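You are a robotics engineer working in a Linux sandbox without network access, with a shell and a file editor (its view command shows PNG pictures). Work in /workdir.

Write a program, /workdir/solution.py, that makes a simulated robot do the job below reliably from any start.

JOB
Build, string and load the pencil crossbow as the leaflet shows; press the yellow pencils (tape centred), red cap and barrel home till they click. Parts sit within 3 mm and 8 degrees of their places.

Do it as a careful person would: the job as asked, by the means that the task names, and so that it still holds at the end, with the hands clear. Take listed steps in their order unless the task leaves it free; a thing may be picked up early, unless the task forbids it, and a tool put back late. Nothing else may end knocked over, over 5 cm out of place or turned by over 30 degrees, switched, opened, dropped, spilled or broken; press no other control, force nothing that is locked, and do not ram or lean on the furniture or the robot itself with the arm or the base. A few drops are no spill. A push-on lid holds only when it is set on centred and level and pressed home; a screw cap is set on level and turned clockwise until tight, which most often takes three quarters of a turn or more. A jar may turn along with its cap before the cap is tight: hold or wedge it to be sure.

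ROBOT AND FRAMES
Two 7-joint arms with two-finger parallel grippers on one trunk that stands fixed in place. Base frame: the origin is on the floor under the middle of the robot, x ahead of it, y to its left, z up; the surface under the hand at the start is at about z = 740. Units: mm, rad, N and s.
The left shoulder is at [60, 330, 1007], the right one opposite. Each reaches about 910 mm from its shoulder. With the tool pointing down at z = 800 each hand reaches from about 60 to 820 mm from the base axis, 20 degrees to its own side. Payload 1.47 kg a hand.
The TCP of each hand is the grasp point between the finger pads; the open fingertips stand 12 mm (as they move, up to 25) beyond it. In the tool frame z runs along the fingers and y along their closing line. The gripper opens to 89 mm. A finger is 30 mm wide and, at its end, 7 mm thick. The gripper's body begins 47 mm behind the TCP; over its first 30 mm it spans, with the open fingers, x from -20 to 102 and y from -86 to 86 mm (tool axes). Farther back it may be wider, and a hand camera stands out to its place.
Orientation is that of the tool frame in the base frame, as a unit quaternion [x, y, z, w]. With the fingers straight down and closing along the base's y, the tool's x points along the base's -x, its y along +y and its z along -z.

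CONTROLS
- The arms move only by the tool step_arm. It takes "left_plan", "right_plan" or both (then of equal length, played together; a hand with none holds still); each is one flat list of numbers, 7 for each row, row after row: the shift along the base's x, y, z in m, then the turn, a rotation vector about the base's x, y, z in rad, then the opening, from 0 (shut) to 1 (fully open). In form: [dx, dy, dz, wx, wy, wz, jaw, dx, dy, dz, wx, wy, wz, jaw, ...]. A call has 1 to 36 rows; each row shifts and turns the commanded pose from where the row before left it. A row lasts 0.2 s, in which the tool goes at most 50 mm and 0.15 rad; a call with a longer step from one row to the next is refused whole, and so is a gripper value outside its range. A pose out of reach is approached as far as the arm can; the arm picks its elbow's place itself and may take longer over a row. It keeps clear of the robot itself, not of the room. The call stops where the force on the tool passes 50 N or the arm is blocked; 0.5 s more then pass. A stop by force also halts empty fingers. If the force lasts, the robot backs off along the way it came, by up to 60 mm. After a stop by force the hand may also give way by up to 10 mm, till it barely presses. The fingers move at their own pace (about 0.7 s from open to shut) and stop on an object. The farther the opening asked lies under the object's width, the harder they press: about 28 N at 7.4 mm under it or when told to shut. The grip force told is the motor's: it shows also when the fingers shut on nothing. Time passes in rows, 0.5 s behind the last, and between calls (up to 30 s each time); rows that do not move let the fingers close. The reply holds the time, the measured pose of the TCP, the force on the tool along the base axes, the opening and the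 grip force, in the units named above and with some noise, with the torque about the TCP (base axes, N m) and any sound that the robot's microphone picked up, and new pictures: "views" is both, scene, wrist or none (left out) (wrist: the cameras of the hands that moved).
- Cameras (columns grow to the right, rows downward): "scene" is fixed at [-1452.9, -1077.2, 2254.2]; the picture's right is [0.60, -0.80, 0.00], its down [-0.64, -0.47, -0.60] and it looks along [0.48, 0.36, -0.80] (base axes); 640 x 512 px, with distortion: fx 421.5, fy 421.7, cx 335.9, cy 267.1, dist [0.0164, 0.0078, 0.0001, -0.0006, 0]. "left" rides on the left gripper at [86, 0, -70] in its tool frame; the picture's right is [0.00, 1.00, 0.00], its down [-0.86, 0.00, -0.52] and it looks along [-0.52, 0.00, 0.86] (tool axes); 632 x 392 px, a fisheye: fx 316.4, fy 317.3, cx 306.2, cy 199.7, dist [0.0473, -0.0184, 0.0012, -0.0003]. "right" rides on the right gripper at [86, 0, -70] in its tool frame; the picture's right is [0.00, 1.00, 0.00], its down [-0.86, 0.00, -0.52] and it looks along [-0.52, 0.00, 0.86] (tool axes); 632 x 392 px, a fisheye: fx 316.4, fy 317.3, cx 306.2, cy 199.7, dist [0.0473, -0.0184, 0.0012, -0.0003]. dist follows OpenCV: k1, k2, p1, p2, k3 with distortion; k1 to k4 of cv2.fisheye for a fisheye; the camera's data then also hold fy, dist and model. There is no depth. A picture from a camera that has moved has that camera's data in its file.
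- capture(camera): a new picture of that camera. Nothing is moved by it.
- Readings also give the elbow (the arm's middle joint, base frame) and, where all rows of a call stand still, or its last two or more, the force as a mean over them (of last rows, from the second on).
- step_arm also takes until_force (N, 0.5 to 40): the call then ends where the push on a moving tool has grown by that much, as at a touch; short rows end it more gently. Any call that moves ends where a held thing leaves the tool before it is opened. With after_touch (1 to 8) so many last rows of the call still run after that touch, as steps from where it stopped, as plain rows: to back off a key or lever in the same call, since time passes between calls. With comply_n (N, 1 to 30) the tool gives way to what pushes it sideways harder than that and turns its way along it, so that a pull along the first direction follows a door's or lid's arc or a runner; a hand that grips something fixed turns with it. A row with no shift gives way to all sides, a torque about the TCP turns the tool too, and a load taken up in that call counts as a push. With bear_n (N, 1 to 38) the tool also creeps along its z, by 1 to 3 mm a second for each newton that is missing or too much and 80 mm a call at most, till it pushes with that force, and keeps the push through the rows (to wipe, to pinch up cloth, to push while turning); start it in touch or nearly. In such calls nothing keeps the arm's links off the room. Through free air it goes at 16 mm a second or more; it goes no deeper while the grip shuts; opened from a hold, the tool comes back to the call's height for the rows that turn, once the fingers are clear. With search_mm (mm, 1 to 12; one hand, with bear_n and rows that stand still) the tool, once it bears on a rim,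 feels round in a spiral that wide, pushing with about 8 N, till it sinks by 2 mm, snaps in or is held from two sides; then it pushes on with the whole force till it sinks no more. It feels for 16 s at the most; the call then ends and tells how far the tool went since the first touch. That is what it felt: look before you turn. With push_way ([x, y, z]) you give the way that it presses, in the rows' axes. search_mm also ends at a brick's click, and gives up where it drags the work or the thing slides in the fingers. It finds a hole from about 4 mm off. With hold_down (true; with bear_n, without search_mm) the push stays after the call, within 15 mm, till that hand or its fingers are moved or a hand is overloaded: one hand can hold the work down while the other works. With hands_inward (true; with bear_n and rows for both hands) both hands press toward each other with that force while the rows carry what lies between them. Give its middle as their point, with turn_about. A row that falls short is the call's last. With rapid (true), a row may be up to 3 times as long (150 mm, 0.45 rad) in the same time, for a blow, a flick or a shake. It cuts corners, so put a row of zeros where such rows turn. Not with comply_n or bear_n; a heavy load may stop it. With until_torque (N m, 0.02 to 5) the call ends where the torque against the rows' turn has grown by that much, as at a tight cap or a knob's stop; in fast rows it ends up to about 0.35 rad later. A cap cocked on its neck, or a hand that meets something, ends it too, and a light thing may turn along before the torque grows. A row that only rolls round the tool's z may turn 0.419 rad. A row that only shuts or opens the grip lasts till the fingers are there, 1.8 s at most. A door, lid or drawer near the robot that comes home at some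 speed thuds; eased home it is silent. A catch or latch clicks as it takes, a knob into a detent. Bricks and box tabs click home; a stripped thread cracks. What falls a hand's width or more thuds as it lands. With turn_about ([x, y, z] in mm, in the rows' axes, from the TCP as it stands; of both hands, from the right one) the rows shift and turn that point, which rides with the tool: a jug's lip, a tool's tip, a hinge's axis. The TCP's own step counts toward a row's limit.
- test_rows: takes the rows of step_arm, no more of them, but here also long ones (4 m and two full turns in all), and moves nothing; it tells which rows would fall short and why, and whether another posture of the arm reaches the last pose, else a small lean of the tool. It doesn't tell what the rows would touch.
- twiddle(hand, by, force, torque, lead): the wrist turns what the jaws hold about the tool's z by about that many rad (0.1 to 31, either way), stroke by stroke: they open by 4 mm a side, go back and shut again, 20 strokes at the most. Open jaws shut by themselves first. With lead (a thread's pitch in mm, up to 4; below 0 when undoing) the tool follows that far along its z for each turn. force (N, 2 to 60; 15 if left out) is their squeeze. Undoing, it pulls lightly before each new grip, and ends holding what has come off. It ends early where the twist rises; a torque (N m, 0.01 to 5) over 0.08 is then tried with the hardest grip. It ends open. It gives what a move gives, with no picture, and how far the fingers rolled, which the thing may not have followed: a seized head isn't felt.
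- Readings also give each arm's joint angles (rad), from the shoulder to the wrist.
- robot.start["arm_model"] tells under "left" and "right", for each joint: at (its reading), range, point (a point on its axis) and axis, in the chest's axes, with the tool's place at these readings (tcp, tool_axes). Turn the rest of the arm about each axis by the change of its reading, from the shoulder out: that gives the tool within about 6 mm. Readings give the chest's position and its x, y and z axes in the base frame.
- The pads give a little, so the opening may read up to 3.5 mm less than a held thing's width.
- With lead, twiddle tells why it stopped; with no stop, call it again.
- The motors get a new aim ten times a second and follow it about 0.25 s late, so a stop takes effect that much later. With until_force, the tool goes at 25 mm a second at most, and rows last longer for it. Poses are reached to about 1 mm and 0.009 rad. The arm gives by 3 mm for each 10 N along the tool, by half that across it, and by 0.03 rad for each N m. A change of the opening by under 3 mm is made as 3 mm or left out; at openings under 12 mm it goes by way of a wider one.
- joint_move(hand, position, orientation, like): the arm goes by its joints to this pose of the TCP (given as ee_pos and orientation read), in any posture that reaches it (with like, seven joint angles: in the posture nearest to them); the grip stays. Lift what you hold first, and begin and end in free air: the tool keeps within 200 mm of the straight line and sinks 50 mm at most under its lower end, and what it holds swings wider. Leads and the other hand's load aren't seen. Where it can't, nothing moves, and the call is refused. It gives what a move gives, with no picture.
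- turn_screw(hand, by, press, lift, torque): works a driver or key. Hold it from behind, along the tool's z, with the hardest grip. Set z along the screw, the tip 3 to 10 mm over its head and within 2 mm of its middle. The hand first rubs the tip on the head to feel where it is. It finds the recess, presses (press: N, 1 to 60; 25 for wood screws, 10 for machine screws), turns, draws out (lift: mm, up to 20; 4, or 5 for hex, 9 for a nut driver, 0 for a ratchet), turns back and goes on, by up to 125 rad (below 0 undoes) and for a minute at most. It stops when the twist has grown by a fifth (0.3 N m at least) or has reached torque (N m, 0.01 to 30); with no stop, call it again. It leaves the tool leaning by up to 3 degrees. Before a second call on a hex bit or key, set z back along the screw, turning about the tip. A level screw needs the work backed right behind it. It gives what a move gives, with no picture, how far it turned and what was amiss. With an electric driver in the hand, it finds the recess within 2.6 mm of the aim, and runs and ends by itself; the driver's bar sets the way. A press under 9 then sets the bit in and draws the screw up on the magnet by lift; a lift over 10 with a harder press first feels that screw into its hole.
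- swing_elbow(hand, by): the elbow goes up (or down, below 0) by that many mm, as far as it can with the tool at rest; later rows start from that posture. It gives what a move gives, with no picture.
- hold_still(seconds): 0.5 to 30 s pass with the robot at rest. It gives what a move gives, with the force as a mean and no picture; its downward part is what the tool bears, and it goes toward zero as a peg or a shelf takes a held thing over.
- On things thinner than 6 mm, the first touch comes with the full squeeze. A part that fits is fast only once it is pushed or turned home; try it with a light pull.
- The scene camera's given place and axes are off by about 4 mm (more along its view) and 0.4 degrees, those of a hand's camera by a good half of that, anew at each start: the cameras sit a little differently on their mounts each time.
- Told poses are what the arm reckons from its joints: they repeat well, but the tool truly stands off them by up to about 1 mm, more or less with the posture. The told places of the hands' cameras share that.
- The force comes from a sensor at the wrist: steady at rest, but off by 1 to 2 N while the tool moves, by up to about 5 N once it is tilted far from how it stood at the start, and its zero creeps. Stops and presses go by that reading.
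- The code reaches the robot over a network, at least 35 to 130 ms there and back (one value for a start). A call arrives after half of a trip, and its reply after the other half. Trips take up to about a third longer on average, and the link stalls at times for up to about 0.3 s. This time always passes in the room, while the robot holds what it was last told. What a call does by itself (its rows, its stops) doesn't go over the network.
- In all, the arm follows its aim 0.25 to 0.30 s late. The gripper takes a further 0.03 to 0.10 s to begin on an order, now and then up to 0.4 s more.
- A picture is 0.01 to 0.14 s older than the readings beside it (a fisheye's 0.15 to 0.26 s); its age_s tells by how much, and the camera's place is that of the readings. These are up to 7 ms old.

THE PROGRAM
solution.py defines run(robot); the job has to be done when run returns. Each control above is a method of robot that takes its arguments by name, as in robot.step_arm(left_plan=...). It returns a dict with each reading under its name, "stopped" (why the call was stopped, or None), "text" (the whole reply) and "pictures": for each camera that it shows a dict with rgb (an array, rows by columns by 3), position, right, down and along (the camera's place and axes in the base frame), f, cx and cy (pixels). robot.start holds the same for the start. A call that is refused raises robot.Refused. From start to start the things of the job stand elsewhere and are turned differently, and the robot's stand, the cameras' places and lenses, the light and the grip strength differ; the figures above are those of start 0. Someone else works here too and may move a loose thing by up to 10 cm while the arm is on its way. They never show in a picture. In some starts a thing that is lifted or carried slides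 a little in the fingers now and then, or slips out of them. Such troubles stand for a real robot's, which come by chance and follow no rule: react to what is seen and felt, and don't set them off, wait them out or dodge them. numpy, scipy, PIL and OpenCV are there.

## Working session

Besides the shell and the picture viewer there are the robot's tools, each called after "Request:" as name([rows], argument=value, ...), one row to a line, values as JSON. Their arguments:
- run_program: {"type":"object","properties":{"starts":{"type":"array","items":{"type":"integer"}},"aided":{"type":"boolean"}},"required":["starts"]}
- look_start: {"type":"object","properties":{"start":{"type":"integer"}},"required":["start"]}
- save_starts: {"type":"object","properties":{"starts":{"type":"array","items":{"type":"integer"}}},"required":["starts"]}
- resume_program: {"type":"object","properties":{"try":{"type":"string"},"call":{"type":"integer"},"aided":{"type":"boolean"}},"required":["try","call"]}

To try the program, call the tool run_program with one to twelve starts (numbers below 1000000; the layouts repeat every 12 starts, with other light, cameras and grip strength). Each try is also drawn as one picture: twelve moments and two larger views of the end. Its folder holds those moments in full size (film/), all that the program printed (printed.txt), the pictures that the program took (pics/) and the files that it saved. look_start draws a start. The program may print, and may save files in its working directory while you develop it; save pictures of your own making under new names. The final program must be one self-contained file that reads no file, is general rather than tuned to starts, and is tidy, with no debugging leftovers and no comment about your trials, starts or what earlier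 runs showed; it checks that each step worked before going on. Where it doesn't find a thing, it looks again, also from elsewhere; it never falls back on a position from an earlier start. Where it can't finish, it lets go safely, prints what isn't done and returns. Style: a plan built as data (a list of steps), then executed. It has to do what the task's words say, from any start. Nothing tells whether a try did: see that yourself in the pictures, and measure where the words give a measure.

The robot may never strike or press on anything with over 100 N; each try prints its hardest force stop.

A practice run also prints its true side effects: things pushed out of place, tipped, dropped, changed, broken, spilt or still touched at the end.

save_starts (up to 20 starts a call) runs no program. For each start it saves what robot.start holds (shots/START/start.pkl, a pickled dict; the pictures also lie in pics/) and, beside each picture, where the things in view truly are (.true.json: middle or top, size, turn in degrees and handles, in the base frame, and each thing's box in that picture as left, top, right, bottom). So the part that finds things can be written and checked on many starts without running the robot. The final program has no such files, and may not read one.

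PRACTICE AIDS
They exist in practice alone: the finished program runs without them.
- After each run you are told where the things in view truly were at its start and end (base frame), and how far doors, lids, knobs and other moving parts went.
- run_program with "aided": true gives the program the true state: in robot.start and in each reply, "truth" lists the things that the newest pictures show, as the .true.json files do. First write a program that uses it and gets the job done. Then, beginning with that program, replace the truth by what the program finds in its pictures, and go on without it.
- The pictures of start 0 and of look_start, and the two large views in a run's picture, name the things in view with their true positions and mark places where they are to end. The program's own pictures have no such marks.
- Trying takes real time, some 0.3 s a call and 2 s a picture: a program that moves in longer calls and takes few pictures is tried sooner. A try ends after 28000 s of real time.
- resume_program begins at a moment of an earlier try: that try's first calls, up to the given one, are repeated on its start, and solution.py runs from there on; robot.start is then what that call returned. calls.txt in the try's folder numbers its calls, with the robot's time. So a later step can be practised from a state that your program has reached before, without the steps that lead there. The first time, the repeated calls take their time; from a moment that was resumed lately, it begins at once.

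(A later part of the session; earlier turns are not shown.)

```bash
cd /workdir; ls; ls src; wc -l src/*; cat mk.py; cat dev.py
```

```text
bak
cal0.pkl
cam.py
dev.py
fj.py
fj2.py
fj3.py
fp.py
jig.pkl
kin.py
leaf.py
lib0.py
m1.py
m2.py
mk.py
mkfit.py
mr.pkl
pics
q.py
runs
shots
show.py
solution.py
src
start0
t.py
t2.py
t3.py
t4.py
t5.py
t6.py
v
x0.py
x1.py
a_geom.py
b_models.py
c_fit.py
d_find.py
e_arm.py
f_cell.py
g_grasp.py
h_steps.py
   181 src/a_geom.py
   125 src/b_models.py
   308 src/c_fit.py
   355 src/d_find.py
   209 src/e_arm.py
   274 src/f_cell.py
   358 src/g_grasp.py
   424 src/h_steps.py
  2234 total
"""mk.py [extra.py ...] -> solution.py"""
import sys,glob
parts=[open(f).read().strip('\n') for f in sorted(glob.glob('/workdir/src/*.py'))+sys.argv[1:]]
open('/workdir/solution.py','w').write('\n\n\n'.join(parts)+'\n')
compile(open('/workdir/solution.py').read(),'s','exec')
import sys,glob,os,pickle,json,inspect,time
import numpy as np
np.set_printoptions(suppress=True,precision=2,linewidth=170)
for _f in sorted(glob.glob('/workdir/src/*.py')):
    exec(compile(open(_f).read(),_f,'exec'),globals())
from scipy.optimize import least_squares
def ld(f): return np.load(f,allow_pickle=True).item()
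def defaults(f): return {k:v.default for k,v in inspect.signature(f).parameters.items()}
def crop(view,P,half,size=400,bodies=(),gain=1.15,label=None,fing=True):
    P=np.array(P,float); C=view.camera(); o=C[:3,3]; z=P-o; D=np.linalg.norm(z); z/=D
    x=-C[:3,0]; x=unit(x-z*(x@z)); y=np.cross(z,x)
    g=(np.arange(size)-(size-1)/2)/(size/2)*half
    u,v=np.meshgrid(g,g); m=view.project(P+u[...,None]*x+v[...,None]*y).astype(np.float32)
    im=cv2.remap(np.ascontiguousarray(view.rgb[:,:,::-1]),m[...,0],m[...,1],cv2.INTER_CUBIC)
    im=np.clip(255*(im/255.)**0.8*gain,0,255).astype(np.uint8)
    others=list(bodies)+([Body(fingers(view.opening),np.eye(4),hand=view.hand)] if fing else [])
    for k,b in enumerate(bodies):
        if b.seen_at(view) is None: continue
        idx,_=visible_edges(view,b,others); d=apply(b.seen_at(view),b.shape.points[idx])-o; d=d*(D/(d@z))[:,None]
        for p in np.stack([d@x,d@y],-1)/half*(size/2)+(size-1)/2:
            if abs(p).max()<5000: cv2.circle(im,(int(p[0]*4),int(p[1]*4)),4,[(255,255,0),(255,0,255),(0,255,255),(0,255,0)][k%4],-1,cv2.LINE_AA,2)
    if label is not None: cv2.putText(im,str(label),(5,18),0,0.55,(0,0,255),2)
    return im
def sheet(ims,cols,name='/workdir/v/a.png'):
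    ims=list(ims)
    while len(ims)%cols: ims=ims+[np.zeros_like(ims[0])]
    cv2.imwrite(name,np.vstack([np.hstack(ims[i:i+cols]) for i in range(0,len(ims),cols)]))
def fitdims(fn,par,free,groups,reaches=(3,2,1.5),spacing=1,screens=(),wprior=0.3):
    """groups: list of (body, views); the body's shape is replaced"""
    par=dict(par)
    for reach in reaches:
        sh=Shape(fn(**par),spacing); obs=[]
        for b,vs in groups:
            b.shape=sh
            for v in vs:
                m=measure(v,b,[b]+list(screens)+list(getattr(b,'screens',[])),reach)
                if m: obs.append((groups.index((b,vs)),v,sh.source[m[0]],m[1],m[2],m[4]*m[5]))
        G=len(groups); N=len(obs)
        def res(x):
            p=dict(par); p.update(zip(free,x[6*G+3*N:])); V=np.vstack(fn(**p)); out=[]
            for i,(gi,v,s,u,n,q) in enumerate(obs):
                b=groups[gi][0]; T=b.seen_at(v)@nudged(np.eye(4),x[6*gi:6*gi+6]*[1,1,1,.03,.03,.03]*(b.spread is not None))
                a,c=V[s[:,0].astype(int)],V[s[:,1].astype(int)]
                out.append(((v.project(apply(T,a+(c-a)*s[:,2:])+x[6*G+3*i:6*G+3*i+3]*(b.hand is None))-u)*n).sum(1)*np.sqrt(q))
            return np.r_[np.concatenate(out),x[:6*G]*.05,x[6*G:6*G+3*N]*2,wprior*(x[6*G+3*N:]-x0[6*G+3*N:])]
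        x0=np.r_[np.zeros(6*G+3*N),[par[k] for k in free]]
        r=least_squares(res,x0,loss='cauchy',f_scale=max(.4,reach/5),max_nfev=10); x=r.x
        for gi,(b,vs) in enumerate(groups): b.T=b.T@nudged(np.eye(4),x[6*gi:6*gi+6]*[1,1,1,.03,.03,.03]*(b.spread is not None))
        par.update(zip(free,x[6*G+3*N:]))
    print(fn.__name__,'med',np.median(np.abs(r.fun)).round(3),{k:round(float(v),2) for k,v in par.items()})
    for b,vs in groups: b.shape=Shape(fn(**par),spacing)
    return par
def loadk(f,mounts=None):
    d=pickle.load(open(f,'rb')); v=View.__new__(View)
    mounts={} if mounts is None else mounts
    if d['hand'] not in mounts:
        m=Mount.__new__(Mount); m.told=d['told']; m.error=d['merr'].copy(); m.wood=d.get('wood',np.array([.03,-.25])); mounts[d['hand']]=m
    v.mount=mounts[d['hand']]
    for k in ('hand','rgb','focal','middle','dist','reading','error','opening'): setattr(v,k,d[k])
    v.smooth=cv2.GaussianBlur(255*(v.rgb.astype(np.float32)/255)**1.6,(0,0),0.7); v.size=np.array(v.rgb.shape[1::-1]); v.maps={}; v.raw=d; v.tag=f[:-4].split('_')[-1]; v.file=f
    return v
def loadrun(d,pat='*'):
    m={}; return [loadk(f,m) for f in sorted(glob.glob(f'/workdir/runs/{d}/k_*_{pat}.pkl'))]
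def truth(s):
    th={}
    for f in glob.glob(f'/workdir/shots/{s%12}/pics/*.true.json'):
        for t in json.load(open(f))['things']: th[(t['name'],tuple(t['centre']))]=t
    return list(th.values())
def load008(s):
    vs=loadrun(f'008_start{s}')
    for h in HANDS: learn_wood([v for v in vs if v.hand==h and v.tag=='survey'])
    return vs
def tpose(t): return shift(*t['centre'])@turn(EZ,t['yaw'] or 0)
NAMES={'saddle':'cross saddle','cap':'cross cap','tip':'string tip','band':'wound band','peg':'banded clothes peg','yellow':'taped pencil','green':'stock pencil','barrel':'short barrel','dart':'eraser-tipped dart'}
def loadcal(s):
    al=load008(s); c=pickle.load(open(f'/workdir/v/cal{s}.pkl','rb'))
    for v in al: v.mount.error=c['err'][v.hand]
    return al,[Body(SHAPES[k],T) for k,T in zip(('jig','rack','tray','leaflet'),c['T'])]
def rel(A,B):
    d=twist_between(np.eye(4),inverse(A)@B); return np.r_[d[:3],np.degrees(d[3:])]
def log(*a): print(*a) if VERB else None
VERB=0
```

```bash
cd /workdir; cat src/a_*.py src/b_*.py
```

```text
"""Builds, strings and loads the pencil crossbow.

Every part is found by fitting a solid model of it to the edges in the pictures of the hand cameras.
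Lengths are in mm, angles in degrees unless they are rotation vectors, and poses are 4 x 4 matrices.
"""
import collections
import functools
import itertools

import cv2
import numpy as np
from scipy.spatial import ConvexHull
from scipy.spatial.transform import Rotation

HANDS = ("left", "right")
EX, EY, EZ = np.eye(3)


class Failure(Exception):
    """A step that could not be done."""


# ---------------------------------------------------------------- poses

def pose(rotation=None, place=(0, 0, 0)):
    T = np.eye(4)
    if rotation is not None:
        T[:3, :3] = rotation
    T[:3, 3] = place
    return T


def shift(x=0.0, y=0.0, z=0.0):
    return pose(None, (x, y, z))


def rotation(vector):
    return cv2.Rodrigues(np.array(vector, float))[0]


def rotation_vector(R):
    return Rotation.from_matrix(R[:3, :3]).as_rotvec()


def turn(axis, degrees):
    return pose(rotation(np.radians(degrees) * np.asarray(axis, float)))


def inverse(T):
    return pose(T[:3, :3].T, -T[:3, :3].T @ T[:3, 3])


def apply(T, points):
    return np.asarray(points, float) @ T[:3, :3].T + T[:3, 3]


def unit(v):
    v = np.asarray(v, float)
    return v / np.maximum(np.linalg.norm(v, axis=-1, keepdims=True), 1e-12)


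def nudged(T, twist):
    """T shifted by twist[:3] and turned about its own origin by twist[3:], both along the outer axes."""
    return pose(rotation(twist[3:]) @ T[:3, :3], T[:3, 3] + twist[:3])


def twist_between(A, B):
    """The nudge that takes A to B."""
    return np.r_[B[:3, 3] - A[:3, 3], rotation_vector(B[:3, :3] @ A[:3, :3].T)]


def apart(A, B):
    """Distance and angle between two poses."""
    d = twist_between(A, B)
    return np.linalg.norm(d[:3]), np.degrees(np.linalg.norm(d[3:]))


def heading(v):
    return np.degrees(np.arctan2(v[1], v[0]))


def wrap(degrees):
    return (degrees + 180) % 360 - 180


def angle(a, b):
    return np.degrees(np.arccos(np.clip(unit(a) @ unit(b), -1, 1)))


def raised(T, by):
    return shift(z=by) @ T


DOWN = turn(EY, 180)


# ---------------------------------------------------------------- solid models

def box(x0, x1, y0, y1, z0, z1):
    return np.array(list(itertools.product((x0, x1), (y0, y1), (z0, z1))), float)


def rod(stations, sides=12, phase=0.0):
    """A convex body of revolution about x, from (x, radius) pairs."""
    a = np.radians(phase) + 2 * np.pi * np.arange(sides) / sides
    return np.vstack([np.c_[np.full(sides, x), r * np.cos(a), r * np.sin(a)] for x, r in stations])


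def mirrored(pieces, axis):
    return pieces + [p * np.where(np.arange(3) == axis, -1, 1) for p in pieces]


def faces_and_edges(vertices):
    hull = ConvexHull(vertices)
    planes, face = [], []
    for e in hull.equations:
        same = [i for i, p in enumerate(planes) if np.abs(p - e).max() < 1e-4]
        face.append(same[0] if same else len(planes))
        if not same:
            planes.append(e)
    edges = []
    for i, corners in enumerate(hull.simplices):
        for k, j in enumerate(hull.neighbors[i]):
            if j > i and face[i] != face[j]:
                edges.append((corners[k - 1], corners[k - 2], face[i], face[j]))
    return np.array(planes), edges


class Shape:
    """A union of convex pieces, with sample points along its real edges."""

    def __init__(self, pieces, spacing=1.5, crease=40):
        self.pieces = [np.asarray(p, float) for p in pieces]
        self.corners = np.vstack(self.pieces)
        self.centre = (self.corners.min(0) + self.corners.max(0)) / 2
        self.half = np.ptp(self.corners, axis=0) / 2
        self.radius = np.linalg.norm(self.corners - self.centre, axis=1).max()
        solids = [faces_and_edges(p) for p in self.pieces]
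        self.planes = np.vstack([s[0] for s in solids])
        self.first = np.cumsum([0] + [len(s[0]) for s in solids[:-1]])
        volumes = [ConvexHull(p).volume for p in self.pieces]
        self.weight_centre = np.average([p.mean(0) for p in self.pieces], axis=0, weights=volumes)
        rows, offset = [], 0
        for vertices, (planes, edges) in zip(self.pieces, solids):
            for a, b, f, g in edges:
                length = np.linalg.norm(vertices[b] - vertices[a])
                count = int(round(length / max(spacing, length / 40)))
                rows += [np.r_[offset + a, offset + b, (k + .5) / count, planes[f, :3], planes[g, :3]]
                         for k in range(count)]
            offset += len(vertices)
        rows = np.array(rows)
        a, b = self.corners[rows[:, 0].astype(int)], self.corners[rows[:, 1].astype(int)]
        points, along, n1, n2 = a + (b - a) * rows[:, 2:3], unit(b - a), rows[:, 3:6], rows[:, 6:9]
        ring = np.radians(np.arange(3.7, 360, 10))
        around = np.cos(ring)[:, None, None] * n1 + np.sin(ring)[:, None, None] * np.cross(along, n1)
        filled = (self.depth(points + 0.12 * around) > 0).mean(0)
        alone = 0.5 - np.arccos(np.clip((n1 * n2).sum(1), -1, 1)) / (2 * np.pi)
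        hollow = (filled > 0.56) & (filled < 0.9)
        keep = hollow | (filled < 0.44) | (np.abs(filled - alone) < 0.03) & (alone > 0.4)
        keep &= ~np.tril(np.linalg.norm(points[:, None] - points, axis=2) < 0.3 * spacing, -1)[:, keep].any(1) | (alone > 0.4)
        self.points, self.along, self.n1, self.n2 = points[keep], along[keep], n1[keep], n2[keep]
        self.sharp = (hollow | (alone < 0.5 - crease / 360))[keep]
        self.hollow = hollow[keep]
        self.skin = np.vstack([self.corners, self.points])

    def depth(self, points):
        """How far inside the shape the points are; outside, minus a lower bound of the distance."""
        d = points @ self.planes[:, :3].T + self.planes[:, 3]
        return -np.maximum.reduceat(d, self.first, axis=-1).min(-1)

    def hides(self, points, eye):
        """Whether the shape stands between each point and the eye."""
        at = points @ self.planes[:, :3].T + self.planes[:, 3]
        rate = (eye - points) @ self.planes[:, :3].T
        rate = np.where(np.abs(rate) < 1e-9, 1e-9, rate)
        t = -(at + 0.03) / rate
        enter = np.maximum.reduceat(np.where(rate < 0, t, 0), self.first, axis=-1)
        leave = np.minimum.reduceat(np.where(rate > 0, t, 1), self.first, axis=-1)
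        return (np.maximum(enter, 0) < np.minimum(leave, 1)).any(-1)


# ---------------------------------------------------------------- the parts, the jig and the hand

TABLE = 740.0
BOARD = 9.0
RACK_RESTS = [(x, y, 7.5, 23.3) for x in (-80, -40, 0, 40) for y in (-40, 60)] + [
    (80, 45, 7.5, 23.7), (80, 95, 7.5, 23.7), (80, -94.4, 9.3, 23.1), (80, -20, 5, 26.5)]
TRAY_RESTS = [(-43, -121.5, 6.5, 19.4), (-43, 121.5, 6.5, 19.4)]


def prism(outline, y0, y1):
    """An outline of (x, z) pairs, drawn out along y."""
    return np.array([[x, y, z] for x, z in outline for y in (y0, y1)], float)


def swapped(pieces, order):
    return [p[:, order] for p in pieces]


def sleeve(length, outer, inner, bottom=None):
    """A square tube along x with a chamfered mouth; with a bottom, its -x end is shut."""
    def wall(out, hole, half):
        rear = [(-length, hole + 1.1), (1.1 - length, hole)] if bottom is None else [(-length, hole)]
        return prism([(-length, out), (length, out), (length, hole + 1.1), (length - 1.1, hole)] + rear, -half, half)

    pieces = mirrored([wall(outer[1], inner[1], outer[0])], 2)
    pieces += mirrored(swapped([wall(outer[0], inner[0], outer[1])], [0, 2, 1]), 1)
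    return pieces + ([] if bottom is None else [box(-length, bottom, -inner[0], inner[0], -inner[1], inner[1])])


def jig_shape():
    """Its origin is on the table under the saddle, and x points the way the crossbow shoots."""
    rim = prism([(14.5, 48), (18.5, 48), (18.5, 52.5), (15.65, 52.5), (14.5, 51.35)], -18.5, 18.5)
    clip = prism([(8.65, 53), (11.9, 53), (11.9, 59.8), (10.35, 59.8), (8.65, 57)], 30.3, 38.1)
    pieces = [box(-165, 75, -87.5, 87.5, 0, 26.1), box(-18.5, 18.5, -18.5, 18.5, 26.1, 48),
              box(24.8, 56.1, -8.9, 8.9, 26.1, 67.7), box(-91.4, -81.6, -12.4, 12.4, 26.1, 60)]
    sides = [box(-11.9, 11.9, 30.3, 38.1, 26.1, 53), box(-91.4, -81.6, 8.8, 12.4, 60, 65.7)]
    return Shape(pieces + mirrored([rim], 0) + mirrored(swapped([rim], [1, 0, 2]) + sides + mirrored([clip], 0), 1))


def board_shape(rests):
    """A board with rests on it, each given as x, y, half width and height."""
    return Shape([box(-110, 110, -150, 150, 0, BOARD)] +
                 [box(x - half, x + half, y - 3.2, y + 3.2, BOARD, top) for x, y, half, top in rests])


def saddle_shape():
    return Shape([box(-14, 14, -14, 14, 0, 5)] + mirrored(mirrored([box(9, 14, 9, 14, 5, 19.5)], 0), 1), 1.2)


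def cap_shape():
    side = [box(-17.1, 17.1, 14.85, 17.1, 0, 5.9), box(8.5, 20.55, 4.6, 7.4, 9.2, 16.2),
            box(43.4, 55.2, 4.6, 7.4, 9.2, 16.2), box(5.8, 8.5, 2.5, 7.4, 9.2, 16.2)]
    side += mirrored([box(14.55, 17.1, 9.1, 14.85, 0, 5.9)], 0)
    return Shape([box(-17.1, 17.1, -17.1, 17.1, 5.9, 9.2), box(17.1, 55.2, -7.4, 7.4, 5.9, 9.2)] + mirrored(side, 1), 1.2)


def peg_shape():
    upper = prism([(-44.2, 20.75), (-7.5, 18.8), (20, 18.4), (27.7, 16.9), (27.7, 14.3), (21.6, 12.25),
                   (-7.5, 12.25), (-44.2, 18.5)], -4.65, 4.65)
    lower = upper * [1, 1, -1] + [0, 0, 24.5]
    return Shape(sleeve(12.8, (10.85, 6.1), (8.45, 3.8), -9.9) + [upper, lower, box(-5.4, 4.8, -5.75, 5.75, 6.1, 20.4)], 1.2)


def tip_shape():
    upright = shift(-5.45) @ turn(EY, -90)
    pin = [apply(upright, rod([(6.7, 2.8), (21.15, 2.8)])), apply(upright, rod([(17.7, 3.6), (19.9, 3.6)]))]
    return Shape(sleeve(11.5, (11.5, 6.7), (8.45, 3.8), -9.15) + pin, 1.2)


SHAPES = {
    "jig": jig_shape(),
    "rack": board_shape(RACK_RESTS),
    "tray": board_shape(TRAY_RESTS),
    "label": Shape([box(13, 99, -144, -130, BOARD - 1, BOARD)]),
    "leaflet": Shape([prism([(0, 0), (147, 264), (294, 0)], -211.3, 211.3)]),
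    "saddle": saddle_shape(),
    "cap": cap_shape(),
    "band": Shape(sleeve(7.1, (10.9, 6.1), (8.4, 3.8)), 1.0),
    "peg": peg_shape(),
    "tip": tip_shape(),
    "yellow": Shape([rod([(-87.5, 4), (87.5, 4)], 6), rod([(-14, 4.02), (14, 4.02)], 6)]),
    "green": Shape([rod([(-87.5, 4), (87.5, 4)], 6)]),
    "barrel": Shape([rod([(-40, 3.95), (40, 3.95)], 16)]),
    "dart": Shape([rod([(-79.7, 1.45), (0, 1.45)]), rod([(0, 5.95), (11.9, 5.95), (14.3, 4.9), (16.7, 3.1)], 16)], 1.2),
}
SYMMETRIES = {kind: [np.eye(4)] for kind in SHAPES}
SYMMETRIES["saddle"] = [turn(EZ, a) for a in (0, 90, 180, 270)]
SYMMETRIES["band"] = [np.eye(4)] + [turn(axis, 180) for axis in (EX, EY, EZ)]
SYMMETRIES["yellow"] = SYMMETRIES["green"] = SYMMETRIES["barrel"] = [np.eye(4), turn(EZ, 180)]


def fingertip(opening):
    """How far the fingertips stand beyond the TCP."""
    return np.interp(opening, [0, 13, 22, 31, 45, 67, 89], [24.6, 25.3, 25.1, 25.0, 23.4, 19.5, 12.2])


@functools.lru_cache(None)
def fingers_at(opening):
    gap, end = opening / 2, fingertip(opening)
    plate = [(s * x, z) for s in (-1, 1) for x, z in ((16, end - 45), (16, end - 2.3), (13.7, end))]
    pad = [(s * x, z) for s in (-1, 1) for x, z in ((14.6, end - 39), (14.6, end - 3.4), (12.3, end - 1.1))]
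    return Shape(mirrored([prism(plate, gap + 1.9, gap + 6.75), prism(pad, gap, gap + 1.9)], 1))


def fingers(opening):
    return fingers_at(round(2 * max(opening, 0)) / 2)


@functools.lru_cache(None)
def knuckles(opening):
    """The fingers' parts behind their plates."""
    gap, end = opening / 2, fingertip(opening)
    return Shape(mirrored([box(-10.5, 10.5, gap + 6.75, gap + 11.5, end - 45, end - 9), box(-17, 17, 0, gap + 28, -47, end - 45)], 1), 3)


@functools.lru_cache(None)
def palm(opening):
    """The gripper's body with its camera and the wrist, a little larger than they are."""
    wide = 65 + 0.27 * opening
    return Shape([box(-24, 24, -wide, wide, -77, -45), box(-44, 44, -wide, wide, -150, -75), box(24, 108, -24, 24, -107, -45),
                  apply(turn(EY, 90), rod([(150, 57), (290, 57)], 8))], 8)


def hand_shapes(opening):
    return [fingers(opening), knuckles(round(opening)), palm(30 * np.ceil(opening / 30))]
```

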